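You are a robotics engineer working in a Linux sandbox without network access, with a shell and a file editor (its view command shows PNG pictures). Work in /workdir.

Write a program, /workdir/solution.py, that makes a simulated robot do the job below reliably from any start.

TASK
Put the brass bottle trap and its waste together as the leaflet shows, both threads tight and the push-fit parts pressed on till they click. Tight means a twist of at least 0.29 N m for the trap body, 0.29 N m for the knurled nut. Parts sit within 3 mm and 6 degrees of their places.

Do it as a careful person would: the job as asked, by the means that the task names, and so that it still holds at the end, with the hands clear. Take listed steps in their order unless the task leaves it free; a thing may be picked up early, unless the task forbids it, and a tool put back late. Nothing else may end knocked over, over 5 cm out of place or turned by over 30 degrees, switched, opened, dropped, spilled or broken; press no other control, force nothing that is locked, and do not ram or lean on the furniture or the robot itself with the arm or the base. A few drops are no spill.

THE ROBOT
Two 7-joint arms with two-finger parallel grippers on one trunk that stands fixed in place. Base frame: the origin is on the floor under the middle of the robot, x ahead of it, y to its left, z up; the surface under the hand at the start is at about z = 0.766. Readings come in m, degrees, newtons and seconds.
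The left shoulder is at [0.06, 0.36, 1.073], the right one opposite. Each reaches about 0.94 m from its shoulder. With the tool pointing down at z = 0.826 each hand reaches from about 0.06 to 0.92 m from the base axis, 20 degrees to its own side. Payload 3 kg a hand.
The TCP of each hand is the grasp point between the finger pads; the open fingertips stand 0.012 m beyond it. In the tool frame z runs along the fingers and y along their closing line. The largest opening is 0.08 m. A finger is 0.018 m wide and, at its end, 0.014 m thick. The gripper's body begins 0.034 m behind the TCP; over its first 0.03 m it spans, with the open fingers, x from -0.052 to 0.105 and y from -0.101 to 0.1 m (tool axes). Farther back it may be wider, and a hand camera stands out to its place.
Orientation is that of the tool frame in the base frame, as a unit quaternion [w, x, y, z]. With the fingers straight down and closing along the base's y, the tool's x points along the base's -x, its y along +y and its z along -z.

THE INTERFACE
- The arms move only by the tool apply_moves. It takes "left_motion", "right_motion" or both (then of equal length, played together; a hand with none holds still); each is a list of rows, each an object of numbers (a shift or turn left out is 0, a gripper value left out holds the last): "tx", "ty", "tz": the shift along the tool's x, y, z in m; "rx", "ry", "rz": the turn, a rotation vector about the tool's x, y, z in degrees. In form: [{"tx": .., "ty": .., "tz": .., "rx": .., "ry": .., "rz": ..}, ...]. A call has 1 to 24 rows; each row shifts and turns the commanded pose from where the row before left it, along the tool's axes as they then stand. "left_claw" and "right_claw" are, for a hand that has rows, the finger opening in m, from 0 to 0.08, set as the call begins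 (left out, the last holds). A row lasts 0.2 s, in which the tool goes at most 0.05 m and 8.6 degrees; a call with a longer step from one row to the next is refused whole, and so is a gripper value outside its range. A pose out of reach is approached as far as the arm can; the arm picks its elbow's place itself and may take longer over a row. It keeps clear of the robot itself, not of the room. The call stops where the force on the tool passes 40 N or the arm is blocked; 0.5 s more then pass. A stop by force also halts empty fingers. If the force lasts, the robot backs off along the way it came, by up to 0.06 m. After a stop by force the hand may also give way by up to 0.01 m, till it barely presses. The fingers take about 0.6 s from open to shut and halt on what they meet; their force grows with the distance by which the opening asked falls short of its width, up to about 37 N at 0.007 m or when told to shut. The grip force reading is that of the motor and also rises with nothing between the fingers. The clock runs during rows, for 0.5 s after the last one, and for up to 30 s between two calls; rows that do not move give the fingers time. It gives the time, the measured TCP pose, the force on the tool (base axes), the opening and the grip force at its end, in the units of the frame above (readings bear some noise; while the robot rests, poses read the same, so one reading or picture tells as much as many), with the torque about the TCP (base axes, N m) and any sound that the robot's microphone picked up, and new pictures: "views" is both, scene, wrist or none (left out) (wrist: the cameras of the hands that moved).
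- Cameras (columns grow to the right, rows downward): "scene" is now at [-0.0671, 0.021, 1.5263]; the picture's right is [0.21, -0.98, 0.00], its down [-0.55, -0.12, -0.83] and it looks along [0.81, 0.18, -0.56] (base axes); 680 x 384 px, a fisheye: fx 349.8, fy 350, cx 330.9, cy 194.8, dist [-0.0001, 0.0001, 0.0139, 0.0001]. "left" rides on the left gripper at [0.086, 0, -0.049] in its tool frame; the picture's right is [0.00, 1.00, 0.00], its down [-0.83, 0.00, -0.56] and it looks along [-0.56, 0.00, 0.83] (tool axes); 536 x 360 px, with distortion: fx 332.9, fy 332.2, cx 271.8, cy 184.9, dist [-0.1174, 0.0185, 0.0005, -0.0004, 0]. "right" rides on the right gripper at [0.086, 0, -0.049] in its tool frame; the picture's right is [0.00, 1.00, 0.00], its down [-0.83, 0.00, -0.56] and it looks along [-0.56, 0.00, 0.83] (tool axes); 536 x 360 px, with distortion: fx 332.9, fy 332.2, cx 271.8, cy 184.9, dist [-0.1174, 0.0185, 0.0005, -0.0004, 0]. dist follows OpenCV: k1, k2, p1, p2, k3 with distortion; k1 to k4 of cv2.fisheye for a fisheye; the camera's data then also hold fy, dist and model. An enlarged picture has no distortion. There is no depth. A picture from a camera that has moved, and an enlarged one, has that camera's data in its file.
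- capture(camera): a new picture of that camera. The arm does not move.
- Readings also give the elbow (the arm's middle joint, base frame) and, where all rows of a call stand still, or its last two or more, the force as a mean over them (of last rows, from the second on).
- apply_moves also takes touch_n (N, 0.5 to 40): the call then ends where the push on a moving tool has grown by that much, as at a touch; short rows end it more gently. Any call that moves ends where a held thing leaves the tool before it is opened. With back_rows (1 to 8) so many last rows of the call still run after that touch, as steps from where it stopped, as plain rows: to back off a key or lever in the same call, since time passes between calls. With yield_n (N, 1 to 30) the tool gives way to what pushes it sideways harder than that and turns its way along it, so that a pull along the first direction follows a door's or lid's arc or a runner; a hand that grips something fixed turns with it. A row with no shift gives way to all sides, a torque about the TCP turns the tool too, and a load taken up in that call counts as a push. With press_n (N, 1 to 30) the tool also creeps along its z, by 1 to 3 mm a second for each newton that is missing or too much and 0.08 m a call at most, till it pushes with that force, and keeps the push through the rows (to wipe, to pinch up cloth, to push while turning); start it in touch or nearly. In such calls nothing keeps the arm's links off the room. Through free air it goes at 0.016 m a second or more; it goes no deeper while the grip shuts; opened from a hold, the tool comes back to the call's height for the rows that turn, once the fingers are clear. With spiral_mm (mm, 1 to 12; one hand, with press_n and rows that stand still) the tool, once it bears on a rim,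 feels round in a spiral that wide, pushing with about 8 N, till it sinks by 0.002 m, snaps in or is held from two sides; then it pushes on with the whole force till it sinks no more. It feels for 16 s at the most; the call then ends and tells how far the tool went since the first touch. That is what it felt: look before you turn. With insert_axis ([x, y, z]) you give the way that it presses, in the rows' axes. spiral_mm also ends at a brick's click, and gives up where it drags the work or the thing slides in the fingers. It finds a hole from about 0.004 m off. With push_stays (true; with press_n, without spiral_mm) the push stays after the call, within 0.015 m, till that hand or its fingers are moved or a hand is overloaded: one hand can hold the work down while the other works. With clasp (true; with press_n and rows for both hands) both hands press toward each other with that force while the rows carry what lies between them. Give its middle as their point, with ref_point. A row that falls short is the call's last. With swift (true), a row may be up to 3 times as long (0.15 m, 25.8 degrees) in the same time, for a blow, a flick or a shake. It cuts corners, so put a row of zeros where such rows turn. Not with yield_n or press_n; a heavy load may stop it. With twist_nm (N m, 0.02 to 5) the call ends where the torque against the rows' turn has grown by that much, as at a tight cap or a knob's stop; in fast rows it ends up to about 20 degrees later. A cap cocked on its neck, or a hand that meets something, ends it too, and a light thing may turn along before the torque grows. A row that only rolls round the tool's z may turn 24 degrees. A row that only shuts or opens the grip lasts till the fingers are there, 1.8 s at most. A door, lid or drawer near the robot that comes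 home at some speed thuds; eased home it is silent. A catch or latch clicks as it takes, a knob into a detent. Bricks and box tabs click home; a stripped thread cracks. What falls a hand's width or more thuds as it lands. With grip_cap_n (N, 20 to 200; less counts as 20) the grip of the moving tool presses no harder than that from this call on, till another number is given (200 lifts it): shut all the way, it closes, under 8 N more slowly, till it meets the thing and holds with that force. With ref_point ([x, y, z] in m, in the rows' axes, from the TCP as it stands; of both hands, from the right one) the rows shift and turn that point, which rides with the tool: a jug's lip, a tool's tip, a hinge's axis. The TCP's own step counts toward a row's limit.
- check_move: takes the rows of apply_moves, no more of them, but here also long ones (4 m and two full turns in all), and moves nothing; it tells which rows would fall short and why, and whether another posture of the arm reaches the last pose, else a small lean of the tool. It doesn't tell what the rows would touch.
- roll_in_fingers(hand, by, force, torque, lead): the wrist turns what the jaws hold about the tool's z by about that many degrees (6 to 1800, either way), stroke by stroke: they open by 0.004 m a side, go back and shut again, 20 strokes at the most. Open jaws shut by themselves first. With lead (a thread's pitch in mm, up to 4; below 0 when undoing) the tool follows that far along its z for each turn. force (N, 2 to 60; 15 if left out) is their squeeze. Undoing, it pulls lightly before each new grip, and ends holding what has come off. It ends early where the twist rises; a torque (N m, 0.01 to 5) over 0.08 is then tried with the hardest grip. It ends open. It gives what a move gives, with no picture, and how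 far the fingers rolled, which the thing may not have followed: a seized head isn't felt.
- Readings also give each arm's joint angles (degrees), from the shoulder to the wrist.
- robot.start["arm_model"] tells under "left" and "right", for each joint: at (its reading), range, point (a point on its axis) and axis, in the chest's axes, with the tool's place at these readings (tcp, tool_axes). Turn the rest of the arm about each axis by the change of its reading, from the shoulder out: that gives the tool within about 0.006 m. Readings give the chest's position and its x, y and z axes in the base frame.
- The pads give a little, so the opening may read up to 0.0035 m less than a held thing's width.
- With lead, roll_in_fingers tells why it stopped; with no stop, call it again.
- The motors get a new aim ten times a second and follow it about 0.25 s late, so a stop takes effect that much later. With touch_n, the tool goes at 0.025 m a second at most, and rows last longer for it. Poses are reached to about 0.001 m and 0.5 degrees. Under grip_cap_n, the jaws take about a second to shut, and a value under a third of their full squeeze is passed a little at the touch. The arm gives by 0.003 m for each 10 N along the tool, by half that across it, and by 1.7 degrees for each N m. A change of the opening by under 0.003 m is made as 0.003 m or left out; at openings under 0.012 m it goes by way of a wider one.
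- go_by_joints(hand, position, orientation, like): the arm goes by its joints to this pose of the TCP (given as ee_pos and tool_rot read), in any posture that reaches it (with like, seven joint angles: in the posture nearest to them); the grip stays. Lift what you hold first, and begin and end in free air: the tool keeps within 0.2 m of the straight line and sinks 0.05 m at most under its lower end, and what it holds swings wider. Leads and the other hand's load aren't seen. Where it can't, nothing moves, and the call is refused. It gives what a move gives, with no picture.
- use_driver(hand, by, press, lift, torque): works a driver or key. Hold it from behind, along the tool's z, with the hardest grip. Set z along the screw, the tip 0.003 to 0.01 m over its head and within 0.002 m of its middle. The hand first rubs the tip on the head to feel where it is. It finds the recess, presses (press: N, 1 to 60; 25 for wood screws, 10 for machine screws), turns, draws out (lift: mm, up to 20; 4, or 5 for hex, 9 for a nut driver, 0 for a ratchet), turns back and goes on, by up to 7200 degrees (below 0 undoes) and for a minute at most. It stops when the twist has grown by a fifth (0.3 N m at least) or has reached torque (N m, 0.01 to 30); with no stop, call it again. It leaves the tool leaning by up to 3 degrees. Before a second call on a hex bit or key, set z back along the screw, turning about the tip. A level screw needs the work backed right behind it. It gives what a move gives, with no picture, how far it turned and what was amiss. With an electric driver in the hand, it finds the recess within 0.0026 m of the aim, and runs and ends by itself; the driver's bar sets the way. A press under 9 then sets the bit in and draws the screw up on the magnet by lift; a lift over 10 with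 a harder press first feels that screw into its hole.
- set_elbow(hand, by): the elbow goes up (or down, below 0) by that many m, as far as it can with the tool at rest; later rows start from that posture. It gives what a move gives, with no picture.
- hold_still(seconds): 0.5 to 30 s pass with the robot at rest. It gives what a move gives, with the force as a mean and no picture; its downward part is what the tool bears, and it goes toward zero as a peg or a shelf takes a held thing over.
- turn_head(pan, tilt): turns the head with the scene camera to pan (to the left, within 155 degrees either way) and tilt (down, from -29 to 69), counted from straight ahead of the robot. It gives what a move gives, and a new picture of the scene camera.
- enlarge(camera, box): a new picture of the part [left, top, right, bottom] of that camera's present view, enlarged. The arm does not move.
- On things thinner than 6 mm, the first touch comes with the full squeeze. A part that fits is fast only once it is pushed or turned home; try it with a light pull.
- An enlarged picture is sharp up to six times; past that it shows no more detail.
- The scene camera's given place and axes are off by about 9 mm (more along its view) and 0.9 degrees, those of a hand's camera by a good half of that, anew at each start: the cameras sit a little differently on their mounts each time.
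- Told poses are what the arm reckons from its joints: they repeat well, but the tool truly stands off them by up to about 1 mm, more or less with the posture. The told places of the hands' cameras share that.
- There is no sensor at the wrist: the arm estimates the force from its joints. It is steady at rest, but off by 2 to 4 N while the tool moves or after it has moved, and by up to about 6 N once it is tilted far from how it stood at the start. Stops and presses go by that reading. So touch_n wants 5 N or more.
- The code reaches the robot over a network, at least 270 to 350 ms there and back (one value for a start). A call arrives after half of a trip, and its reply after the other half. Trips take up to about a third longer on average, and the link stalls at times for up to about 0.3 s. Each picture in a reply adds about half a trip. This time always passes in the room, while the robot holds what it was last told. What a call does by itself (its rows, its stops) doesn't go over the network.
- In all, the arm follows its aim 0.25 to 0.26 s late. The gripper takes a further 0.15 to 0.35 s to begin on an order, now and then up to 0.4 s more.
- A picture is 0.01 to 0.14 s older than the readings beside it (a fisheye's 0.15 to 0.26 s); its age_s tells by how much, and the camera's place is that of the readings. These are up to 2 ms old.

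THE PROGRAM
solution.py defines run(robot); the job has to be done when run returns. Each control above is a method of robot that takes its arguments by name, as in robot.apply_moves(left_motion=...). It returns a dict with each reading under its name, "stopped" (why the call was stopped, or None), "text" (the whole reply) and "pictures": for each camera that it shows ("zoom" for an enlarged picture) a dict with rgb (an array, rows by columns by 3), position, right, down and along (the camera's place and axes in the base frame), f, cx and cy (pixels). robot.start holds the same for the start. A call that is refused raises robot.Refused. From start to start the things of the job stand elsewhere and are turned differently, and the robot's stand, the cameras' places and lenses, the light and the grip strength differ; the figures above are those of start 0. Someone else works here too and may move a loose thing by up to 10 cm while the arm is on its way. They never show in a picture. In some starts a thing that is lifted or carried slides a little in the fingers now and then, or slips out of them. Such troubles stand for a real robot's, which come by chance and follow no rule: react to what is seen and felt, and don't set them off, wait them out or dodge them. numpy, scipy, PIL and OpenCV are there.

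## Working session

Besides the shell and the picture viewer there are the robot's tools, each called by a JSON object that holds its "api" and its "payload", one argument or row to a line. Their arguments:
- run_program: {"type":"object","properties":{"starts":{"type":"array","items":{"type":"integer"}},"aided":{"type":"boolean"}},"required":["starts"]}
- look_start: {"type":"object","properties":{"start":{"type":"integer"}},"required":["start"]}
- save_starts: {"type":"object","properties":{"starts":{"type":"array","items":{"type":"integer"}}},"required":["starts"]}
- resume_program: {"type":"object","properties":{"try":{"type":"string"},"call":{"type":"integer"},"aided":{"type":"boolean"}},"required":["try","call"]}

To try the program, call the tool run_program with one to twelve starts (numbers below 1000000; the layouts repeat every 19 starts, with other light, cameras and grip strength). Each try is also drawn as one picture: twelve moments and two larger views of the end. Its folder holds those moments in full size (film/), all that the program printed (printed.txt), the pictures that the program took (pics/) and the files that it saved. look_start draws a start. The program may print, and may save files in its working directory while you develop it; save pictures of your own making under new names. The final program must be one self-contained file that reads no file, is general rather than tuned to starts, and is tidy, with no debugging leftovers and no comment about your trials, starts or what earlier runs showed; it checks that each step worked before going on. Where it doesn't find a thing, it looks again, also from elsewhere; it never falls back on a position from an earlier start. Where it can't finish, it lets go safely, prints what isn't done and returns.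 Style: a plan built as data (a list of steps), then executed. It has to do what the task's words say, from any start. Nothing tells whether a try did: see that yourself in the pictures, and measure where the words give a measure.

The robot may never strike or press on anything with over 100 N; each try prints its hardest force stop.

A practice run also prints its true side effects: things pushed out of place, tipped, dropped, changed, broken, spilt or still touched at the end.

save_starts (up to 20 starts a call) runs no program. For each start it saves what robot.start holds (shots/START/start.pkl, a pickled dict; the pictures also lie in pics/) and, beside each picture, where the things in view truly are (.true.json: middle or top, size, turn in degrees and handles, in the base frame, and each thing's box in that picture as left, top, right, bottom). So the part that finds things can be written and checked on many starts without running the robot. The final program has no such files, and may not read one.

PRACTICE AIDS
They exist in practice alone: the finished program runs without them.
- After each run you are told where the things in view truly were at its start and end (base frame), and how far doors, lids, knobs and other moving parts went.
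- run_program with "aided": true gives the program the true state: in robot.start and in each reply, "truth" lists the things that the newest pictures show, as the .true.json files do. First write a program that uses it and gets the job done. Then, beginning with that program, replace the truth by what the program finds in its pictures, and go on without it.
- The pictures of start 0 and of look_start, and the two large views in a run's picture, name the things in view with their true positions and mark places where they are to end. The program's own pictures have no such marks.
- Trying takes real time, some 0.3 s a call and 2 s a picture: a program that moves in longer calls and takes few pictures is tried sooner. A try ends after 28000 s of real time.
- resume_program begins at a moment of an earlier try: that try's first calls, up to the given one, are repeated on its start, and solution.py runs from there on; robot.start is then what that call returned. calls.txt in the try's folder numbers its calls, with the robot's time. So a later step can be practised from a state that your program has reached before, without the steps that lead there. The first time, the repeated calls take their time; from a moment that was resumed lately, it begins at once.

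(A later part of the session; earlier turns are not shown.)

{"api": "run_program", "payload": {
  "starts": [0,4,8,7,3,6],
  "aided": true
}}

```text
start 0: the program ran to its end; ended at 97 s after 53 calls; force stops 0; side effects: none; picture: runs/015_start0/film.png
truly, at the start (base frame, m): black seal middle [0.528, 0.26, 0.785], turned -90.0 degrees; inlet tube middle [0.758, 0.235, 0.83], turned -90.0 degrees; blue washer middle [0.605, 0.27, 0.786], turned -90.0 degrees; white seal middle [0.533, -0.09, 0.786], turned -90.0 degrees; hair catcher middle [0.618, 0.01, 0.793], turned -90.0 degrees; trap body middle [0.683, 0.274, 0.808], turned -90.0 degrees; knurled nut middle [0.62, -0.065, 0.784], turned -90.0 degrees; waste body middle [0.533, 0.0, 0.8], turned -90.0 degrees; waste flange middle [0.533, -0.18, 0.784], turned -90.0 degrees; waste dome middle [0.62, -0.155, 0.783], turned -90.0 degrees; bottle trap leaflet middle [0.735, -0.035, 0.923], turned -90.0 degrees; lid middle [0.6, 0.46, 0.814], turned -90.0 degrees; wad of toilet paper middle [0.53, 0.388, 0.783], turned 8.0 degrees; wad of toilet paper middle [0.624, 0.378, 0.785], turned 121.0 degrees; bottle trap board middle [0.638, 0.045, 0.779], turned -90.0 degrees; face cream jar middle [0.6, 0.46, 0.791], turned -90.0 degrees
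truly, at the end (base frame, m): black seal middle [0.528, 0.26, 0.785], turned -90.0 degrees; inlet tube middle [0.683, 0.289, 0.852], turned -92.0 degrees; white seal middle [0.533, -0.09, 0.786], turned -90.0 degrees; hair catcher middle [0.618, 0.01, 0.793], turned -90.0 degrees; trap body middle [0.683, 0.274, 0.808], turned -91.0 degrees; knurled nut middle [0.683, 0.29, 0.847], turned -91.0 degrees; waste body middle [0.533, 0.0, 0.8], turned -90.0 degrees; waste flange middle [0.533, -0.18, 0.784], turned -90.0 degrees; waste dome middle [0.62, -0.155, 0.783], turned -90.0 degrees; bottle trap leaflet middle [0.735, -0.035, 0.923], turned -90.0 degrees; wad of toilet paper middle [0.624, 0.378, 0.785], turned 121.0 degrees; wad of toilet paper middle [0.53, 0.388, 0.783], turned 8.0 degrees; lid middle [0.6, 0.46, 0.814], turned -90.0 degrees; trap bottle middle [0.583, 0.125, 0.816], turned -90.0 degrees; face cream jar middle [0.6, 0.46, 0.791], turned -90.0 degrees; measuring jug middle [0.855, 0.345, 0.838], turned -94.0 degrees
w 8: the arm would meet the other arm; short by 0.019 m and 0.0 degrees)']
 left t 65.4 p [0.6197, -0.0657, 0.8252] q [0.002, -0.002, 1.0, 0.0] F [0.3, -0.6, 0.5] M [-0.04, 0.02, 0.02] w 0.0646 0.2 stop None []
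 left t 67.0 p [0.6202, -0.0652, 0.794] q [-0.003, 0.003, 1.0, 0.0] F [0.9, -1.4, 2.0] M [0.07, 0.2, 0.02] w 0.0646 0.1 stop None []
 left t 68.0 p [0.62, -0.0641, 0.7942] q [0.002, -0.004, 1.0, 0.001] F [1.0, -0.5, 1.2] M [0.0, 0.16, -0.01] w 0.0646 0.1 stop None []
grip left t 70.0 p [0.6198, -0.0645, 0.7944] q [0.002, -0.003, 1.0, 0.002] F [0.9, -0.9, 1.0] M [0.03, 0.17, -0.03] w 0.0488 37.1 stop None []
 left t 71.6 p [0.6102, -0.0641, 0.8962] q [-0.001, -0.002, 1.0, -0.002] F [1.2, -1.6, -0.8] M [0.1, 0.1, -0.1] w 0.0488 37.5 stop None ['left hand out of reach, approached as far as the arm can: row 4 (row 4: the arm would meet the other arm; short by 0.016 m and 0.0 degrees)']
 left t 75.8 p [0.5843, 0.288, 0.9696] q [0.0, 0.002, 1.0, 0.0] F [0.5, -0.8, -0.6] M [-0.02, -0.03, 0.01] w 0.0488 36.8 stop None []
 left t 77.6 p [0.6828, 0.2894, 0.9562] q [0.002, -0.003, 1.0, 0.001] F [-0.4, -0.4, -1.2] M [0.02, -0.04, 0.07] w 0.0488 37.0 stop None []
 left t 79.4 p [0.6827, 0.289, 0.9543] q [0.002, 0.002, 1.0, 0.001] F [0.5, -0.7, 0.2] M [0.11, 0.03, 0.1] w 0.0488 37.3 stop None []
nut left t 84.2 p [0.6829, 0.2899, 0.9151] q [0.002, 0.002, 1.0, 0.001] F [0.3, -1.7, 1.7] M [0.19, 0.0, 0.14] w 0.0488 36.8 stop None []
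nut left t 89.0 p [0.6827, 0.2896, 0.8748] q [0.002, 0.002, 1.0, 0.001] F [1.3, -1.4, -0.2] M [0.06, 0.18, 0.0] w 0.0488 37.1 stop None []
nut left t 90.7 p [0.6832, 0.2898, 0.8731] q [0.002, 0.002, 1.0, 0.0] F [0.5, -1.0, 0.1] M [-0.02, 0.06, -0.02] w 0.0488 37.3 stop stopped in row 4 (left hand): the force on the tool changed by as much as was asked; the commanded pose now lies on the row's line, as far along as the tool got []
 left t 92.4 p [0.6832, 0.2896, 0.8731] q [0.002, 0.002, 1.0, -0.001] F [0.6, -1.5, -0.4] M [0.01, 0.08, -0.03] w 0.0648 0.1 stop None []
 left t 93.8 p [0.6828, 0.2895, 0.9691] q [-0.002, 0.002, 1.0, 0.003] F [1.0, -0.7, -2.2] M [0.01, 0.23, 0.04] w 0.0648 0.1 stop None []
TRUTH [('inlet tube', [0.683, 0.289, 0.852], -92.0, 0, [0.797, 0.907]), ('blue washer', [0.683, 0.289, 0.844], -89.0, 0, [0.841, 0.848]), ('knurled nut', [0.683, 0.29, 0.847], -91.0, 0, [0.838, 0.857])]
 left t 95.9 p [0.6184, 0.2884, 0.9512] q [0.173, -0.003, 0.985, 0.001] F [-0.1, -0.4, -1.2] M [0.21, 0.06, 0.04] w 0.0648 0.0 stop None []

start 4: the program ran to its end; ended at 121 s after 71 calls; force stops 1, the hardest at 40 N; side effects: none; picture: runs/015_start4/film.png
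truly, at the start (base frame, m): black seal middle [0.528, 0.21, 0.785], turned -90.0 degrees; inlet tube middle [0.758, 0.185, 0.83], turned -90.0 degrees; blue washer middle [0.605, 0.22, 0.786], turned -90.0 degrees; white seal middle [0.533, -0.14, 0.786], turned -90.0 degrees; hair catcher middle [0.618, -0.04, 0.793], turned -90.0 degrees; trap body middle [0.683, 0.224, 0.808], turned -90.0 degrees; knurled nut middle [0.62, -0.115, 0.784], turned -90.0 degrees; waste body middle [0.533, -0.05, 0.8], turned -90.0 degrees; waste flange middle [0.533, -0.23, 0.784], turned -90.0 degrees; waste dome middle [0.62, -0.205, 0.783], turned -90.0 degrees; lid middle [0.6, 0.41, 0.814], turned -90.0 degrees; wad of toilet paper middle [0.624, 0.328, 0.785], turned 121.0 degrees; wad of toilet paper middle [0.53, 0.338, 0.783], turned 8.0 degrees; face cream jar middle [0.6, 0.41, 0.791], turned -90.0 degrees; salts scoop middle [0.715, 0.43, 0.781], turned 85.0 degrees; toothbrush middle [0.52, 0.48, 0.774], turned 92.0 degrees
truly, at the end (base frame, m): black seal middle [0.528, 0.21, 0.785], turned -90.0 degrees; inlet tube middle [0.758, 0.185, 0.83], turned -90.0 degrees; blue washer middle [0.605, 0.22, 0.786], turned -90.0 degrees; white seal middle [0.534, -0.14, 0.787], turned -90.0 degrees; hair catcher middle [0.566, -0.08, 0.793], turned -97.0 degrees; trap body middle [0.683, 0.224, 0.808], turned -90.0 degrees; knurled nut middle [0.619, -0.115, 0.784], turned -90.0 degrees; waste body middle [0.532, -0.05, 0.8], turned -90.0 degrees; waste flange middle [0.532, -0.05, 0.822], turned -90.0 degrees; waste dome middle [0.532, -0.05, 0.83], turned -90.0 degrees; trap bottle middle [0.583, 0.075, 0.816], turned -90.0 degrees; bottle trap board middle [0.638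, -0.005, 0.779], turned -90.0 degrees; bottle trap leaflet middle [0.734, -0.085, 0.923], turned -90.0 degrees; lid middle [0.6, 0.41, 0.814], turned -90.0 degrees; wad of toilet paper middle [0.624, 0.328, 0.785], turned 121.0 degrees; wad of toilet paper middle [0.53, 0.338, 0.783], turned 8.0 degrees
3, 0.23, 0.03] w 0.0701 0.1 stop None []
 right t 88.4 p [0.6202, -0.2054, 0.7947] q [0.002, 0.001, 1.0, 0.0] F [1.1, -0.9, 0.4] M [0.18, 0.13, 0.03] w 0.0701 0.0 stop None []
grip right t 90.3 p [0.6202, -0.2055, 0.7945] q [0.002, 0.001, 1.0, 0.0] F [1.2, -1.0, 0.3] M [0.17, 0.13, 0.04] w 0.053 43.4 stop None []
 right t 92.4 p [0.6194, -0.2057, 0.9041] q [0.001, 0.001, 1.0, 0.0] F [0.7, -0.3, -1.7] M [0.03, 0.17, -0.02] w 0.053 43.9 stop None []
 right t 94.5 p [0.5323, -0.0504, 0.8975] q [0.001, -0.002, 1.0, 0.001] F [0.8, -2.3, -0.4] M [0.27, 0.14, -0.02] w 0.053 44.4 stop None []
 right t 95.9 p [0.5333, -0.0506, 0.8849] q [0.001, -0.002, 1.0, 0.002] F [1.0, -1.8, -0.7] M [0.22, 0.14, -0.03] w 0.053 43.7 stop None []
 right t 96.9 p [0.5332, -0.0505, 0.8845] q [-0.001, 0.003, 1.0, -0.003] F [0.8, -2.5, -0.8] M [0.35, 0.13, -0.05] w 0.053 43.7 stop None []
dome right t 103.0 p [0.5328, -0.0507, 0.8608] q [-0.001, 0.003, 1.0, -0.003] F [1.4, -2.1, -0.4] M [0.07, 0.13, -0.03] w 0.053 43.9 stop None []
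dome push8 right t 108.2 p [0.5332, -0.0505, 0.8437] q [0.0, 0.003, 1.0, -0.003] F [1.1, -2.5, 1.5] M [0.36, 0.16, 0.11] w 0.053 44.4 stop stopped in row 22 (right hand): the force on the tool changed by as much as was asked; the commanded pose now lies on the row's line, as far along as the tool got []
dome push16 right t 111.0 p [0.5328, -0.05, 0.8437] q [-0.001, 0.003, 1.0, -0.002] F [1.1, -2.6, 1.9] M [0.29, 0.22, -0.01] w 0.053 44.2 stop stopped in row 10 (right hand): the force on the tool changed by as much as was asked; the commanded pose now lies on the row's line, as far along as the tool got []
dome push28 right t 114.8 p [0.5331, -0.0502, 0.8436] q [0.002, 0.003, 1.0, 0.0] F [1.2, -0.8, 1.6] M [0.13, 0.09, -0.06] w 0.053 44.1 stop stopped in row 14 (right hand): the force on the tool changed by as much as was asked; the commanded pose now lies on the row's line, as far along as the tool got []
 right t 116.7 p [0.5332, -0.0503, 0.8436] q [-0.003, 0.003, 1.0, -0.004] F [0.9, -0.5, 1.5] M [-0.04, 0.21, -0.03] w 0.0699 0.0 stop None []
 right t 117.9 p [0.5322, -0.0506, 0.9038] q [0.001, -0.002, 1.0, 0.0] F [1.9, -2.1, -0.5] M [0.21, 0.29, -0.01] w 0.0699 0.0 stop None []
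TRUTH [('hair catcher', [0.566, -0.08, 0.793], -97.0, 0, [0.775, 0.811]), ('waste dome', [0.532, -0.05, 0.83], -90.0, 0, [0.821, 0.838])]
 right t 120.2 p [0.4942, -0.0495, 0.9052] q [0.216, 0.002, 0.976, -0.001] F [1.2, -0.8, -1.3] M [-0.12, 0.02, 0.05] w 0.0699 0.0 stop None []

start 8: the program ran to its end; ended at 119 s after 72 calls; force stops 0; side effects: none; picture: runs/015_start8/film.png
truly, at the start (base frame, m): black seal middle [0.578, 0.21, 0.785], turned -90.0 degrees; inlet tube middle [0.808, 0.185, 0.83], turned -90.0 degrees; blue washer middle [0.655, 0.22, 0.786], turned -90.0 degrees; white seal middle [0.583, -0.14, 0.786], turned -90.0 degrees; hair catcher middle [0.668, -0.04, 0.793], turned -90.0 degrees; trap body middle [0.733, 0.224, 0.808], turned -90.0 degrees; knurled nut middle [0.67, -0.115, 0.784], turned -90.0 degrees; waste body middle [0.583, -0.05, 0.8], turned -90.0 degrees; waste flange middle [0.583, -0.23, 0.784], turned -90.0 degrees; waste dome middle [0.67, -0.205, 0.783], turned -90.0 degrees; trap bottle middle [0.633, 0.075, 0.816], turned -90.0 degrees; wad of toilet paper middle [0.58, 0.338, 0.783], turned 8.0 degrees; wad of toilet paper middle [0.674, 0.328, 0.785], turned 121.0 degrees; lid middle [0.65, 0.41, 0.814], turned -90.0 degrees; face cream jar middle [0.65, 0.41, 0.791], turned -90.0 degrees; bottle trap board middle [0.688, -0.005, 0.779], turned -90.0 degrees
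truly, at the end (base frame, m): black seal middle [0.578, 0.21, 0.785], turned -90.0 degrees; inlet tube middle [0.808, 0.185, 0.83], turned -90.0 degrees; blue washer middle [0.655, 0.22, 0.786], turned -90.0 degrees; white seal middle [0.583, -0.05, 0.822], turned -91.0 degrees; hair catcher middle [0.583, -0.051, 0.831], turned -90.0 degrees; trap body middle [0.733, 0.224, 0.808], turned -90.0 degrees; knurled nut middle [0.67, -0.115, 0.784], turned -90.0 degrees; waste body middle [0.583, -0.05, 0.8], turned -90.0 degrees; waste flange middle [0.583, -0.05, 0.822], turned -90.0 degrees; waste dome middle [0.671, -0.214, 0.787], turned -92.0 degrees; trap bottle middle [0.633, 0.075, 0.816], turned -90.0 degrees; bottle trap board middle [0.688, -0.005, 0.779], turned -90.0 degrees; bottle trap leaflet middle [0.785, -0.085, 0.923], turned -90.0 degrees; wad of toilet paper middle [0.58, 0.338, 0.783], turned 8.0 degrees; wad of toilet paper middle [0.674, 0.328, 0.785], turned 121.0 degrees; lid middle [0.65, 0.41, 0.814], turned -90.0 degrees
0.7952] q [-0.003, -0.001, 1.0, 0.003] F [-0.5, -0.5, 0.3] M [0.09, -0.08, 0.03] w 0.0698 0.1 stop None []
grip right t 91.2 p [0.6701, -0.2054, 0.7951] q [-0.003, -0.001, 1.0, 0.003] F [-0.3, -0.7, 0.2] M [0.11, -0.09, 0.04] w 0.053 40.8 stop None []
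 right t 93.5 p [0.6693, -0.2051, 0.9049] q [0.001, 0.0, 1.0, -0.002] F [0.9, -1.0, -0.1] M [0.03, 0.19, 0.0] w 0.0304 0.1 stop stopped in row 6 (right hand): the held thing left the tool; the commanded pose is now the measured one []
 right t 95.5 p [0.5831, -0.0503, 0.8965] q [0.001, 0.001, 1.0, -0.003] F [0.2, -2.0, 0.3] M [0.15, 0.06, -0.1] w 0.0 21.6 stop None []
 right t 96.8 p [0.5832, -0.0502, 0.8858] q [0.0, 0.0, 1.0, 0.003] F [-0.8, -0.6, 1.9] M [-0.07, 0.04, 0.08] w 0.0 22.4 stop None []
 right t 97.8 p [0.5832, -0.0503, 0.8847] q [0.0, 0.0, 1.0, 0.003] F [-0.7, 0.4, 1.1] M [-0.17, 0.08, 0.08] w 0.0 21.9 stop None []
dome right t 103.9 p [0.5826, -0.0506, 0.8607] q [0.0, 0.0, 1.0, 0.003] F [-0.3, 0.0, 2.0] M [-0.08, 0.09, 0.08] w 0.0 22.1 stop None []
dome push8 right t 105.8 p [0.5828, -0.0505, 0.8608] q [0.0, 0.0, 1.0, 0.003] F [0.2, 0.4, 0.6] M [-0.16, 0.18, 0.08] w 0.0 22.2 stop stopped in row 5 (right hand): the force on the tool changed by as much as was asked; the commanded pose now lies on the row's line, as far along as the tool got []
dome push16 right t 108.4 p [0.5834, -0.0498, 0.8608] q [0.0, 0.0, 1.0, 0.003] F [1.5, -0.7, 0.8] M [0.04, 0.29, 0.12] w 0.0 22.4 stop stopped in row 9 (right hand): the force on the tool changed by as much as was asked; the commanded pose now lies on the row's line, as far along as the tool got []
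dome push28 right t 112.3 p [0.5829, -0.0496, 0.8608] q [-0.001, 0.0, 1.0, 0.004] F [-0.7, 0.5, 3.4] M [-0.02, -0.01, 0.05] w 0.0 23.1 stop stopped in row 15 (right hand): the force on the tool changed by as much as was asked; the commanded pose now lies on the row's line, as far along as the tool got []
 right t 114.3 p [0.5825, -0.0506, 0.8603] q [-0.001, -0.001, 1.0, -0.001] F [-0.3, -0.3, 1.1] M [-0.04, -0.05, 0.11] w 0.0698 0.0 stop None []
 right t 115.5 p [0.5835, -0.0501, 0.9048] q [-0.001, -0.001, 1.0, -0.001] F [0.2, -1.0, -0.3] M [0.03, 0.08, 0.16] w 0.0698 0.0 stop None []
TRUTH [('hair catcher', [0.583, -0.051, 0.831], -90.0, 0, [0.813, 0.849]), ('waste dome', [0.671, -0.214, 0.787], -92.0, 31, [0.764, 0.81])]
 right t 117.5 p [0.544, -0.0506, 0.9043] q [0.217, 0.003, 0.976, 0.003] F [-0.1, -0.1, -0.1] M [-0.09, -0.06, 0.06] w 0.0698 0.0 stop None []

start 7: the program ran to its end; ended at 57 s after 26 calls; force stops 0; side effects: none; picture: runs/015_start7/film.png
truly, at the start (base frame, m): black seal middle [0.528, 0.16, 0.785], turned -90.0 degrees; inlet tube middle [0.758, 0.135, 0.83], turned -90.0 degrees; blue washer middle [0.605, 0.17, 0.786], turned -90.0 degrees; white seal middle [0.533, -0.19, 0.786], turned -90.0 degrees; hair catcher middle [0.618, -0.09, 0.793], turned -90.0 degrees; trap body middle [0.683, 0.174, 0.808], turned -90.0 degrees; knurled nut middle [0.62, -0.165, 0.784], turned -90.0 degrees; waste body middle [0.533, -0.1, 0.8], turned -90.0 degrees; waste flange middle [0.533, -0.28, 0.784], turned -90.0 degrees; waste dome middle [0.62, -0.255, 0.783], turned -90.0 degrees; wad of toilet paper middle [0.624, 0.278, 0.785], turned 121.0 degrees; lid middle [0.6, 0.36, 0.814], turned -90.0 degrees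; bottle trap leaflet middle [0.735, -0.135, 0.923], turned -90.0 degrees; wad of toilet paper middle [0.53, 0.288, 0.783], turned 8.0 degrees; face cream jar middle [0.6, 0.36, 0.791], turned -90.0 degrees; measuring jug middle [0.855, 0.245, 0.838], turned -94.0 degrees
truly, at the end (base frame, m): black seal middle [0.528, 0.16, 0.785], turned -90.0 degrees; inlet tube middle [0.758, 0.135, 0.83], turned -90.0 degrees; blue washer middle [0.605, 0.17, 0.786], turned -90.0 degrees; white seal middle [0.533, -0.19, 0.786], turned -90.0 degrees; hair catcher middle [0.618, -0.09, 0.793], turned -90.0 degrees; trap body middle [0.683, 0.174, 0.808], turned -90.0 degrees; knurled nut middle [0.62, -0.165, 0.784], turned -90.0 degrees; waste body middle [0.533, -0.1, 0.8], turned -90.0 degrees; waste flange middle [0.533, -0.28, 0.784], turned -90.0 degrees; waste dome middle [0.62, -0.255, 0.783], turned -90.0 degrees; trap bottle middle [0.583, 0.025, 0.816], turned -90.0 degrees; wad of toilet paper middle [0.624, 0.278, 0.785], turned 121.0 degrees; wad of toilet paper middle [0.53, 0.288, 0.783], turned 8.0 degrees; bottle trap leaflet middle [0.735, -0.135, 0.923], turned -90.0 degrees; lid middle [0.6, 0.36, 0.814], turned -90.0 degrees; bottle trap board middle [0.638, -0.055, 0.779], turned -90.0 degrees
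back left t 19.9 p [0.583, 0.0251, 0.9289] q [0.041, 0.872, -0.074, 0.482] F [0.4, -1.5, -0.5] M [0.32, 0.29, -0.2] w 0.08 0.1 stop None []
   q [104.5, 56.3, -66.3, 114.8, 156.5, 4.5, 85.2] [0.0632, 0.0688, 1.2208]
fwd left t 23.6 p [0.5829, 0.0251, 0.9295] q [-0.416, -0.439, 0.759, -0.241] F [0.9, -1.1, -1.0] M [-0.21, 0.27, 0.08] w 0.08 0.0 stop None []
   q [69.5, 58.1, -68.7, 101.2, 96.5, 111.3, 40.2] [0.2312, 0.1211, 1.2151]
gj left t 26.9 p [0.5827, 0.125, 1.0501] q [0.001, 0.0, 1.0, 0.0] F [-0.7, 0.5, -1.1] M [-0.15, -0.12, -0.09] w 0.08 0.0 stop None []
   q [25.1, 5.4, -0.9, 115.0, 0.0, 59.6, 24.1] [0.162, 0.314, 1.38]
gj left t 31.7 p [0.5833, 0.0248, 1.0092] q [0.243, 0.757, 0.438, -0.42] F [-1.0, -1.8, -1.1] M [-0.22, 0.35, 0.17] w 0.08 0.1 stop None []
   q [48.0, 29.2, -36.4, 101.1, 70.0, 91.2, -131.7] [0.238, 0.2351, 1.316]
 left t 32.9 p [0.5827, 0.0249, 0.931] q [0.244, 0.757, 0.437, -0.42] F [-0.1, -0.3, -0.9] M [-0.26, 0.29, 0.16] w 0.08 0.0 stop None []
back left t 36.4 p [0.5823, 0.025, 0.9304] q [0.409, 0.469, 0.738, -0.261] F [0.6, -0.7, -0.5] M [-0.13, 0.45, 0.0] w 0.08 0.1 stop None []
   q [61.6, 20.2, -33.8, 126.4, 117.1, 41.0, -133.9] [0.183, 0.229, 1.3458]
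back left t 39.0 p [0.5831, 0.0242, 0.9313] q [0.484, 0.077, 0.87, -0.044] F [-0.1, -1.0, -1.4] M [0.01, 0.19, -0.17] w 0.08 0.0 stop None []
   q [103.0, 53.4, -66.0, 114.1, 164.1, 3.8, -105.7] [0.072, 0.076, 1.2349]
fwd left t 43.8 p [0.5828, 0.0245, 0.9309] q [0.239, 0.758, 0.437, -0.422] F [0.5, -0.8, -1.6] M [-0.38, 0.32, 0.15] w 0.08 0.0 stop None []
   q [66.0, 52.8, -62.8, 100.5, 91.1, 107.1, -139.8] [0.2389, 0.139, 1.234]
back left t 46.2 p [0.5823, 0.0243, 0.9305] q [0.407, 0.468, 0.74, -0.26] F [1.1, -1.3, -1.2] M [0.02, 0.46, -0.11] w 0.08 0.0 stop None []
   q [94.2, 41.3, -70.2, 129.1, 125.3, 60.9, -121.4] [0.1199, 0.125, 1.292]
back left t 48.5 p [0.583, 0.0249, 0.9308] q [0.481, 0.075, 0.873, -0.045] F [1.8, -0.9, -1.7] M [-0.02, 0.24, -0.24] w 0.08 0.1 stop None []
   q [104.8, 56.1, -66.5, 115.3, 154.8, 5.0, -93.1] [0.0608, 0.0691, 1.222]
fwd left t 52.2 p [0.5826, 0.0245, 0.9311] q [0.237, 0.759, 0.438, -0.419] F [-1.2, -0.5, -1.0] M [-0.11, 0.41, 0.45] w 0.08 0.0 stop None []
   q [69.8, 58.9, -69.6, 100.8, 96.9, 112.6, -139.4] [0.2311, 0.1189, 1.2109]
gj left t 57.1 p [0.5828, 0.125, 1.0497] q [-0.001, 0.0, 1.0, -0.001] F [-0.2, 0.8, -0.1] M [-0.14, 0.11, -0.21] w 0.08 0.0 stop None []
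   q [25.0, 5.5, -0.8, 114.9, 0.2, 59.6, 24.1] [0.162, 0.3139, 1.38]

start 3: the program ran to its end; ended at 137 s after 65 calls; force stops 0; side effects: none; picture: runs/015_start3/film.png
truly, at the start (base frame, m): black seal middle [0.528, 0.11, 0.785], turned -90.0 degrees; inlet tube middle [0.758, 0.085, 0.83], turned -90.0 degrees; blue washer middle [0.605, 0.12, 0.786], turned -90.0 degrees; white seal middle [0.533, -0.24, 0.786], turned -90.0 degrees; hair catcher middle [0.618, -0.14, 0.793], turned -90.0 degrees; trap body middle [0.683, 0.124, 0.808], turned -90.0 degrees; knurled nut middle [0.62, -0.215, 0.784], turned -90.0 degrees; waste body middle [0.533, -0.15, 0.8], turned -90.0 degrees; waste flange middle [0.533, -0.33, 0.784], turned -90.0 degrees; waste dome middle [0.62, -0.305, 0.783], turned -90.0 degrees; wad of toilet paper middle [0.624, 0.228, 0.785], turned 121.0 degrees; lid middle [0.6, 0.31, 0.814], turned -90.0 degrees; wad of toilet paper middle [0.53, 0.238, 0.783], turned 8.0 degrees; face cream jar middle [0.6, 0.31, 0.791], turned -90.0 degrees; bottle trap leaflet middle [0.735, -0.185, 0.923], turned -90.0 degrees; measuring jug middle [0.855, 0.195, 0.838], turned -94.0 degrees
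truly, at the end (base frame, m): black seal middle [0.583, -0.025, 0.843], turned -90.0 degrees; inlet tube middle [0.758, 0.085, 0.83], turned -90.0 degrees; blue washer middle [0.605, 0.12, 0.786], turned -90.0 degrees; white seal middle [0.533, -0.24, 0.786], turned -90.0 degrees; hair catcher middle [0.618, -0.14, 0.793], turned -90.0 degrees; trap body middle [0.582, -0.041, 0.879], turned -93.0 degrees; knurled nut middle [0.62, -0.215, 0.784], turned -90.0 degrees; waste body middle [0.533, -0.15, 0.8], turned -90.0 degrees; waste flange middle [0.533, -0.33, 0.784], turned -90.0 degrees; waste dome middle [0.62, -0.305, 0.783], turned -90.0 degrees; trap bottle middle [0.583, -0.025, 0.816], turned -90.0 degrees; bottle trap board middle [0.638, -0.105, 0.779], turned -90.0 degrees; bottle trap leaflet middle [0.735, -0.185, 0.923], turned -90.0 degrees; wad of toilet paper middle [0.624, 0.228, 0.785], turned 121.0 degrees; wad of toilet paper middle [0.53, 0.238, 0.783], turned 8.0 degrees; tooth glass middle [0.875, 0.03, 0.812], turned -90.0 degrees
6.0 p [0.5833, -0.0254, 0.9155] q [0.001, 0.862, -0.506, 0.0] F [1.9, 0.1, -0.8] M [0.01, -0.14, -0.03] w 0.0407 41.7 stop None []
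 left t 107.0 p [0.5833, -0.0254, 0.9155] q [0.001, 0.863, -0.505, 0.0] F [1.9, 0.3, -0.8] M [-0.12, -0.1, 0.02] w 0.0407 41.6 stop None []
turn4 left t 113.8 p [0.5834, -0.025, 0.9141] q [0.001, 0.868, 0.497, 0.0] F [1.7, -0.2, -0.3] M [0.12, -0.07, 0.04] w 0.0407 42.1 stop None []
total 1080.247614676858
 left t 119.3 p [0.5827, -0.0253, 0.915] q [0.002, 0.863, -0.505, -0.001] F [0.0, -0.5, -0.1] M [-0.03, -0.26, -0.03] w 0.0507 0.0 stop None []
 left t 120.3 p [0.5833, -0.0246, 0.9143] q [0.0, 0.867, -0.498, 0.002] F [0.1, -0.9, -0.2] M [0.11, -0.17, -0.05] w 0.0507 0.0 stop None []
grip left t 122.2 p [0.5831, -0.0248, 0.9144] q [0.001, 0.867, -0.498, 0.002] F [-0.1, -1.1, 0.1] M [0.19, -0.28, -0.07] w 0.0407 41.5 stop None []
 left t 123.2 p [0.5831, -0.0248, 0.9144] q [0.001, 0.867, -0.498, 0.002] F [0.2, -0.5, 2.2] M [0.04, -0.23, -0.02] w 0.0407 42.5 stop None []
turn5 left t 124.4 p [0.5831, -0.0248, 0.9142] q [0.0, 0.857, -0.516, 0.002] F [-0.7, -1.3, 0.4] M [0.34, -0.44, 0.07] w 0.0403 40.2 stop stopped in row 2 (left hand): the torque grew by the amount asked; the commanded pose is now the measured one []
total 1082.3521385193255
TRUTH [('black seal', [0.583, -0.025, 0.843], -90.0, 0, [0.841, 0.846]), ('trap body', [0.584, -0.041, 0.879], -87.0, 0, [0.846, 0.912])]
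more left t 126.7 p [0.5831, -0.0248, 0.9142] q [0.0, 0.848, -0.531, 0.002] F [0.5, -1.3, 0.3] M [0.18, 0.04, 0.08] w 0.0403 39.8 stop None []
TRUTH [('trap body', [0.583, -0.041, 0.879], -89.0, 0, [0.846, 0.912])]
more left t 129.0 p [0.5831, -0.0246, 0.9142] q [0.0, 0.838, -0.546, 0.002] F [0.0, -0.8, 0.4] M [0.19, -0.2, 0.13] w 0.04 39.1 stop None []
TRUTH [('trap body', [0.583, -0.041, 0.879], -89.0, 0, [0.846, 0.912])]
more left t 131.4 p [0.5831, -0.0246, 0.9142] q [0.0, 0.829, -0.559, 0.002] F [0.2, -0.5, -0.1] M [0.1, -0.1, 0.15] w 0.04 40.0 stop None []
TRUTH [('trap body', [0.583, -0.041, 0.879], -91.0, 0, [0.846, 0.912])]
more left t 133.7 p [0.5831, -0.0245, 0.9142] q [0.0, 0.819, -0.574, 0.002] F [0.1, -0.3, -0.2] M [0.05, -0.15, 0.27] w 0.04 39.3 stop None []
TRUTH [('trap body', [0.582, -0.041, 0.879], -93.0, 0, [0.846, 0.912])]
open left t 136.2 p [0.5831, -0.0245, 0.9142] q [0.0, 0.817, -0.577, 0.002] F [0.3, -0.1, -0.3] M [0.03, -0.14, -0.01] w 0.05 0.1 stop None []
TRUTH [('trap body', [0.582, -0.041, 0.879], -93.0, 0, [0.846, 0.912])]

start 6: the program ran to its end; ended at 62 s after 35 calls; force stops 0; side effects: none; picture: runs/015_start6/film.png
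truly, at the start (base frame, m): black seal middle [0.628, 0.26, 0.785], turned -90.0 degrees; inlet tube middle [0.858, 0.235, 0.83], turned -90.0 degrees; blue washer middle [0.705, 0.27, 0.786], turned -90.0 degrees; white seal middle [0.633, -0.09, 0.786], turned -90.0 degrees; hair catcher middle [0.718, 0.01, 0.793], turned -90.0 degrees; trap body middle [0.783, 0.274, 0.808], turned -90.0 degrees; knurled nut middle [0.72, -0.065, 0.784], turned -90.0 degrees; waste body middle [0.633, 0.0, 0.8], turned -90.0 degrees; waste flange middle [0.633, -0.18, 0.784], turned -90.0 degrees; waste dome middle [0.72, -0.155, 0.783], turned -90.0 degrees; lid middle [0.7, 0.46, 0.814], turned -90.0 degrees; wad of toilet paper middle [0.63, 0.388, 0.783], turned 8.0 degrees; wad of toilet paper middle [0.724, 0.378, 0.785], turned 121.0 degrees; face cream jar middle [0.7, 0.46, 0.791], turned -90.0 degrees; bottle trap leaflet middle [0.835, -0.035, 0.923], turned -90.0 degrees; toothbrush middle [0.62, 0.53, 0.774], turned 92.0 degrees
truly, at the end (base frame, m): black seal middle [0.683, 0.125, 0.843], turned -90.0 degrees; inlet tube middle [0.858, 0.235, 0.83], turned -90.0 degrees; blue washer middle [0.705, 0.27, 0.786], turned -90.0 degrees; white seal middle [0.633, -0.09, 0.786], turned -90.0 degrees; hair catcher middle [0.718, 0.01, 0.793], turned -90.0 degrees; trap body middle [0.67, 0.116, 0.884], turned -147.0 degrees; knurled nut middle [0.72, -0.065, 0.784], turned -90.0 degrees; waste body middle [0.633, 0.0, 0.8], turned -90.0 degrees; waste flange middle [0.633, -0.18, 0.784], turned -90.0 degrees; waste dome middle [0.72, -0.155, 0.783], turned -90.0 degrees; trap bottle middle [0.683, 0.125, 0.816], turned -90.0 degrees; bottle trap board middle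 [0.738, 0.045, 0.779], turned -90.0 degrees; bottle trap leaflet middle [0.835, -0.035, 0.923], turned -90.0 degrees; wad of toilet paper middle [0.724, 0.378, 0.785], turned 121.0 degrees; wad of toilet paper middle [0.63, 0.388, 0.783], turned 8.0 degrees; tooth glass middle [0.975, 0.18, 0.812], turned -90.0 degrees

 left t 33.7 p [0.7824, 0.2886, 0.9414] q [-0.002, -0.002, 1.0, 0.003] F [-1.9, -0.3, -5.1] M [0.04, -0.11, -0.08] w 0.0401 37.1 stop None []
 left t 36.0 p [0.6832, 0.1254, 0.9426] q [0.002, 0.001, 1.0, -0.001] F [-0.2, 0.1, -4.5] M [0.03, 0.1, -0.03] w 0.0401 36.8 stop None []
 left t 38.4 p [0.6839, 0.1252, 0.9426] q [0.0, 0.863, -0.506, -0.001] F [-2.6, -3.0, -4.5] M [0.22, -0.02, 0.03] w 0.0401 37.5 stop None []
 left t 40.0 p [0.6821, 0.1241, 0.9296] q [0.001, 0.865, -0.502, 0.0] F [-1.3, -0.6, -3.2] M [0.12, 0.06, 0.17] w 0.0401 37.3 stop None []
 left t 41.0 p [0.6833, 0.1247, 0.9306] q [0.001, 0.865, -0.502, 0.0] F [-1.3, -0.3, -4.2] M [0.0, 0.08, 0.08] w 0.0401 36.2 stop None []
touch left t 44.0 p [0.6827, 0.1247, 0.9205] q [-0.001, 0.865, -0.502, 0.001] F [-5.3, 0.1, -1.8] M [0.12, -0.11, 0.12] w 0.0401 36.6 stop stopped in row 11 (left hand): the force on the tool changed by as much as was asked; the commanded pose now lies on the row's line, as far along as the tool got []
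turn0 left t 49.3 p [0.6833, 0.1242, 0.919] q [-0.002, 0.411, 0.912, 0.001] F [-2.7, -0.5, -4.9] M [-0.05, 0.0, 0.22] w 0.0401 36.4 stop stopped in row 18 (left hand): the torque grew by the amount asked; the commanded pose is now the measured one []
total 48.518145886585245
TRUTH [('black seal', [0.683, 0.125, 0.843], -90.0, 0, [0.841, 0.846]), ('trap body', [0.671, 0.114, 0.884], -138.0, 0, [0.851, 0.917])]
more left t 51.6 p [0.6833, 0.1242, 0.919] q [-0.002, 0.427, 0.904, 0.001] F [-2.7, -1.0, -3.8] M [0.03, -0.03, 0.24] w 0.0401 36.8 stop None []
TRUTH [('trap body', [0.671, 0.115, 0.884], -141.0, 0, [0.851, 0.917])]
more left t 54.0 p [0.6833, 0.1242, 0.919] q [-0.002, 0.444, 0.896, 0.001] F [-2.9, -1.4, -3.6] M [0.06, -0.08, 0.23] w 0.0401 37.3 stop None []
TRUTH [('trap body', [0.671, 0.115, 0.884], -143.0, 0, [0.851, 0.917])]
more left t 56.3 p [0.6833, 0.1241, 0.9189] q [-0.002, 0.459, 0.888, 0.001] F [-2.0, -1.6, -2.6] M [0.15, 0.02, 0.18] w 0.0401 37.2 stop None []
TRUTH [('trap body', [0.67, 0.116, 0.884], -145.0, 0, [0.851, 0.917])]
more left t 58.6 p [0.6833, 0.1241, 0.9189] q [-0.002, 0.474, 0.881, 0.001] F [-2.6, -1.3, -4.7] M [0.08, -0.08, 0.15] w 0.0401 36.9 stop None []
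TRUTH [('trap body', [0.67, 0.116, 0.884], -147.0, 0, [0.851, 0.917])]
open left t 61.1 p [0.6833, 0.1242, 0.9189] q [-0.002, 0.474, 0.881, 0.001] F [-2.2, -0.1, -2.1] M [-0.02, -0.07, 0.07] w 0.0502 0.0 stop None []
TRUTH [('trap body', [0.67, 0.116, 0.884], -147.0, 0, [0.851, 0.917])]
```

```bash
cd /workdir; sh(){ sed -e 's/ q \[[^]]*\]//' -e 's/stopped in row \([0-9]*\) ([a-z]* hand): the force on the tool changed by as much as was asked[^[]*/TOUCH \1 /' -e 's/stop None//' -e 's/ \[\]$//' $1 | cut -c1-260; }; sh runs/015_start0/printed.txt | head -36; echo; sh runs/015_start8/printed.txt | head -48
```

```text
B [0.583 0.125]
 left t 2.4 p [0.6634, 0.2648, 0.9997] F [1.5, -0.3, -0.5] M [0.09, -0.07, -0.11] w 0.05 0.1 
 left t 4.0 p [0.7573, 0.235, 0.9172] F [0.6, -1.8, 1.4] M [0.35, 0.04, 0.02] w 0.05 0.0 
 left t 6.4 p [0.7585, 0.234, 0.8717] F [4.0, -4.1, 13.1] M [0.78, 1.04, 0.12] w 0.05 0.0 
 left t 7.8 p [0.7577, 0.2342, 0.8706] F [5.5, -1.3, 19.9] M [1.12, 1.8, -0.23] w 0.05 0.1 
[8.5, 37.1, 6.7, 101.7, 99.0, 7.4, -113.6]
grip left t 9.7 p [0.7563, 0.2337, 0.87] F [3.9, -3.4, 21.5] M [1.09, 1.88, 0.03] w 0.0316 37.3 
 left t 12.1 p [0.7575, 0.2387, 0.9487] F [1.9, -1.5, -1.2] M [0.23, 0.02, -0.13] w 0.0316 36.9 
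 left t 13.9 p [0.6832, 0.2888, 0.9581] F [1.7, -2.6, 0.2] M [0.32, 0.02, 0.13] w 0.0316 36.8 
 left t 15.8 p [0.6827, 0.2892, 0.9383] F [0.8, -1.6, 0.4] M [0.29, -0.06, -0.01] w 0.0316 36.7 
 left t 16.8 p [0.6828, 0.2892, 0.9378] F [0.9, -1.4, 0.9] M [0.33, 0.05, -0.05] w 0.0316 37.0 
tube in left t 23.5 p [0.6822, 0.2896, 0.8918] F [-0.5, -1.1, 4.1] M [0.39, 0.09, 0.12] w 0.0316 36.7 
tube in left t 24.9 p [0.6824, 0.2895, 0.8918] F [0.2, -1.2, 3.6] M [0.38, 0.24, 0.07] w 0.0316 37.3 stop TOUCH 3
tube push8 left t 26.8 p [0.6823, 0.2897, 0.8918] F [0.6, -2.0, 2.7] M [0.37, 0.19, 0.11] w 0.0316 36.9 stop TOUCH 5
tube push16 left t 29.6 p [0.6821, 0.2898, 0.8917] F [0.5, -1.8, 2.4] M [0.43, 0.2, 0.12] w 0.0316 36.5 stop TOUCH 10
tube push28 left t 33.4 p [0.6827, 0.2897, 0.8916] F [-0.1, 0.3, 3.4] M [0.35, 0.13, 0.06] w 0.0316 37.1 stop TOUCH 15
 left t 35.2 p [0.6827, 0.2891, 0.8906] F [-0.1, 0.5, 2.4] M [0.28, 0.12, 0.05] w 0.0496 0.0 
 left t 36.5 p [0.6831, 0.2889, 0.9501] F [0.7, -2.5, 0.5] M [0.2, -0.06, 0.03] w 0.0496 0.0 
TRUTH [('inlet tube', [0.683, 0.289, 0.852], -92.0, 0, [0.797, 0.907]), ('trap body', [0.683, 0.274, 0.808], -91.0, 0, [0.775, 0.841])]
 left t 39.4 p [0.583, 0.2702, 1.0008] F [0.3, -1.7, -0.7] M [0.17, 0.01, 0.02] w 0.0496 0.0 
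 left t 41.4 p [0.605, 0.2701, 0.8265] F [2.2, -0.2, 0.2] M [0.0, 0.3, -0.08] w 0.0525 0.0 
 left t 43.1 p [0.6047, 0.2696, 0.797] F [0.4, 0.1, -0.5] M [0.04, 0.15, -0.01] w 0.0525 0.1 
 left t 44.1 p [0.6047, 0.2698, 0.7964] F [0.3, -0.9, 0.4] M [0.1, 0.06, -0.04] w 0.0525 0.1 
grip left t 46.1 p [0.6047, 0.2699, 0.7963] F [0.2, -0.9, 0.5] M [0.13, 0.04, -0.02] w 0.0386 17.4 
 left t 48.2 p [0.6046, 0.2687, 0.9491] F [0.5, -2.2, -0.6] M [0.27, 0.0, -0.03] w 0.0386 17.8 
 left t 50.0 p [0.6835, 0.2893, 0.9505] F [-2.2, -0.7, 0.7] M [0.06, -0.27, 0.06] w 0.0386 17.8 
 left t 51.0 p [0.6833, 0.2892, 0.9503] F [-2.0, -0.3, 0.5] M [0.05, -0.27, 0.09] w 0.0386 17.2 
blue left t 55.3 p [0.683, 0.2894, 0.9196] F [0.7, -1.1, 0.5] M [0.11, 0.0, -0.02] w 0.0386 17.1 stop TOUCH 17
 left t 57.4 p [0.6831, 0.2894, 0.9195] F [0.9, -1.1, 0.4] M [0.09, 0.01, -0.02] w 0.0517 0.1 
 left t 58.7 p [0.6827, 0.2891, 0.9701] F [0.8, -0.5, -0.9] M [-0.07, 0.04, 0.04] w 0.0517 0.1 
TRUTH [('inlet tube', [0.683, 0.289, 0.852], -92.0, 0, [0.797, 0.907]), ('blue washer', [0.683, 0.289, 0.844], -89.0, 0, [0.841, 0.848])]
 left t 60.8 p [0.5828, 0.2242, 0.9694] F [0.1, -1.9, -0.6] M [0.27, -0.02, 0.05] w 0.0517 0.0 
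 left t 63.3 p [0.6198, -0.0465, 0.9038] F [1.0, 0.2, 0.6] M [-0.02, 0.06, -0.04] w 0.0517 0.0  ['left hand out of reach, approached as far as the arm can: row 8 (row 8: the arm would meet the other arm; short by 0.019 m and 0.0 degrees)']
 left t 65.4 p [0.6197, -0.0657, 0.8252] F [0.3, -0.6, 0.5] M [-0.04, 0.02, 0.02] w 0.0646 0.2 
 left t 67.0 p [0.6202, -0.0652, 0.794] F [0.9, -1.4, 2.0] M [0.07, 0.2, 0.02] w 0.0646 0.1 
 left t 68.0 p [0.62, -0.0641, 0.7942] F [1.0, -0.5, 1.2] M [0.0, 0.16, -0.01] w 0.0646 0.1 

B [0.633 0.075]
 right t 2.3 p [0.5832, -0.1634, 0.8333] F [-0.5, -1.4, 1.4] M [-0.07, -0.09, 0.13] w 0.0186 0.1 
 right t 3.9 p [0.583, -0.1642, 0.8026] F [-1.0, -0.4, 1.7] M [-0.1, -0.05, 0.07] w 0.0186 0.1 
 right t 4.9 p [0.583, -0.1641, 0.8024] F [0.4, -0.9, 1.7] M [-0.05, 0.09, 0.05] w 0.0186 0.0 
boss right t 8.3 p [0.5831, -0.1641, 0.7979] F [-0.3, -0.1, 1.8] M [-0.06, 0.04, 0.12] w 0.0186 0.1 stop TOUCH 13
grip right t 9.9 p [0.5831, -0.1639, 0.798] F [-0.8, -0.6, 1.5] M [-0.03, -0.03, 0.15] w 0.009 23.6 
 right t 12.1 p [0.5825, -0.164, 0.8626] F [0.2, -0.3, -0.1] M [-0.11, 0.3, 0.25] w 0.009 23.9 
 right t 14.3 p [0.5829, -0.0734, 0.8629] F [-0.7, -1.2, -0.5] M [0.13, -0.08, 0.05] w 0.009 23.3 
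 right t 15.7 p [0.5832, -0.0746, 0.8479] F [-0.1, 0.1, 1.7] M [0.08, 0.08, 0.23] w 0.009 23.3 
 right t 16.7 p [0.5836, -0.0738, 0.848] F [-0.4, -1.0, 1.9] M [0.21, 0.09, 0.22] w 0.009 22.9 
collar right t 21.7 p [0.5831, -0.0735, 0.8368] F [0.3, 0.4, 1.4] M [0.04, 0.11, 0.16] w 0.009 23.4 stop TOUCH 21
 right t 23.3 p [0.5831, -0.0734, 0.8367] F [0.3, 0.4, 0.9] M [0.04, 0.12, 0.15] w 0.0158 0.1 
 right t 24.5 p [0.5827, -0.0744, 0.8773] F [0.0, -0.5, -0.4] M [-0.05, 0.1, 0.0] w 0.0158 0.0 
TRUTH [('white seal', [0.583, -0.049, 0.822], -91.0, 0, [0.819, 0.825])]
 right t 27.5 p [0.5833, -0.2304, 0.8771] F [-0.5, 0.7, 1.5] M [-0.05, 0.11, 0.08] w 0.0725 0.1 
 right t 28.7 p [0.5825, -0.2303, 0.8269] F [-1.1, -0.3, 1.2] M [-0.01, -0.06, 0.12] w 0.0725 0.1 
 right t 30.3 p [0.5831, -0.2298, 0.7963] F [-1.2, -0.2, 0.6] M [-0.03, -0.06, 0.13] w 0.0725 0.0 
 right t 31.3 p [0.5828, -0.2305, 0.7961] F [-1.0, -0.3, 0.0] M [-0.02, -0.06, 0.15] w 0.0725 0.0 
grip right t 33.2 p [0.5829, -0.2304, 0.7962] F [-1.2, -0.5, 1.0] M [0.01, -0.09, 0.13] w 0.0567 41.4 
 right t 34.8 p [0.5832, -0.2303, 0.8669] F [-1.5, -0.5, -2.0] M [0.08, 0.03, 0.11] w 0.0567 41.2 
 right t 37.0 p [0.5825, -0.0503, 0.8641] F [-0.3, -2.1, -0.7] M [0.22, 0.02, 0.13] w 0.0567 40.9 
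 right t 38.4 p [0.5835, -0.0502, 0.8542] F [-0.7, 0.0, -1.0] M [0.0, -0.03, 0.04] w 0.0567 40.7 
 right t 39.4 p [0.5828, -0.0501, 0.852] F [-0.7, -0.1, -0.1] M [0.07, -0.09, -0.04] w 0.0567 40.5 
flange push8 right t 45.0 p [0.5829, -0.05, 0.8364] F [-1.6, -0.1, 1.6] M [0.0, -0.14, 0.06] w 0.0567 41.1 stop TOUCH 22
flange push16 right t 47.7 p [0.5831, -0.0502, 0.8354] F [-0.8, -1.0, 1.8] M [0.13, -0.02, 0.09] w 0.0567 40.6 stop TOUCH 10
flange push28 right t 51.7 p [0.5833, -0.0505, 0.8343] F [-0.7, -2.0, 2.4] M [-0.02, 0.15, 0.1] w 0.0567 41.4 stop TOUCH 16 ['heard: snap']
 right t 53.5 p [0.5823, -0.0505, 0.8342] F [0.3, -1.5, 0.2] M [0.11, 0.19, 0.14] w 0.0716 0.1 
 right t 54.5 p [0.5826, -0.0502, 0.8723] F [0.0, 1.0, -1.0] M [-0.14, 0.12, 0.05] w 0.0716 0.1 
TRUTH [('white seal', [0.583, -0.05, 0.822], -91.0, 0, [0.819, 0.825]), ('waste flange', [0.582, -0.05, 0.822], -90.0, 0, [0.813, 0.831])]
 right t 56.4 p [0.6685, -0.0402, 0.8796] F [-1.1, 0.9, 0.8] M [-0.17, -0.01, 0.14] w 0.0397 0.0 
 right t 57.6 p [0.6686, -0.0394, 0.8391] F [-0.6, 0.3, 2.5] M [-0.01, 0.08, 0.14] w 0.0397 0.2 
 right t 59.3 p [0.6682, -0.0404, 0.8088] F [-0.4, 0.3, -0.4] M [-0.14, 0.01, 0.17] w 0.0397 0.2 
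 right t 60.2 p [0.6678, -0.0407, 0.8084] F [0.3, -1.2, 1.4] M [0.05, -0.01, 0.16] w 0.0397 0.1 
grip right t 61.9 p [0.6679, -0.0405, 0.8087] F [0.3, -0.7, 1.6] M [0.02, -0.03, 0.17] w 0.0109 41.3 
 right t 63.7 p [0.6675, -0.0399, 0.8895] F [0.1, 0.0, 0.1] M [0.03, 0.22, 0.12] w 0.0109 41.0 
 right t 65.1 p [0.5824, -0.0508, 0.8834] F [-0.1, -1.2, 1.3] M [0.07, 0.07, 0.05] w 0.0109 41.3 
 right t 66.5 p [0.5837, -0.0497, 0.8722] F [-0.8, -0.2, 0.5] M [-0.01, -0.03, 0.2] w 0.0109 40.4 
 right t 67.4 p [0.5838, -0.0507, 0.8721] F [-0.5, 0.3, 1.2] M [-0.09, -0.01, 0.2] w 0.0109 40.6 
hair push8 right t 73.5 p [0.5828, -0.051, 0.8478] F [-0.3, -0.4, 1.1] M [0.03, -0.06, 0.21] w 0.0109 40.4 
hair push16 right t 76.3 p [0.583, -0.0506, 0.8469] F [-1.0, -0.5, 1.9] M [0.05, -0.11, 0.22] w 0.0109 41.6 stop TOUCH 10
hair push28 right t 80.2 p [0.5839, -0.0503, 0.8468] F [-1.5, -1.9, 1.9] M [0.13, 0.02, 0.19] w 0.0109 41.0 stop TOUCH 15
 right t 82.0 p [0.583, -0.0505, 0.8462] F [-0.3, -0.8, 1.0] M [0.07, 0.11, 0.16] w 0.04 0.1 
 right t 83.2 p [0.5828, -0.0506, 0.8918] F [-0.2, -0.4, 0.3] M [-0.07, 0.01, 0.01] w 0.04 0.1 
TRUTH [('hair catcher', [0.583, -0.05, 0.831], -90.0, 0, [0.813, 0.849]), ('waste flange', [0.583, -0.05, 0.822], -90.0, 0, [0.813, 0.831])]
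 right t 85.4 p [0.6696, -0.2058, 0.8947] F [-1.0, 0.2, 0.9] M [-0.11, 0.0, 0.07] w 0.0698 0.1 
 right t 86.6 p [0.6697, -0.2043, 0.825] F [-1.1, -0.3, 0.1] M [-0.07, -0.07, 0.08] w 0.0698 0.1 
 right t 88.2 p [0.6706, -0.2053, 0.7937] F [0.0, -0.3, 0.0] M [0.07, 0.01, 0.1] w 0.0698 0.0 
 right t 89.2 p [0.6702, -0.2055, 0.7952] F [-0.5, -0.5, 0.3] M [0.09, -0.08, 0.03] w 0.0698 0.1 
```

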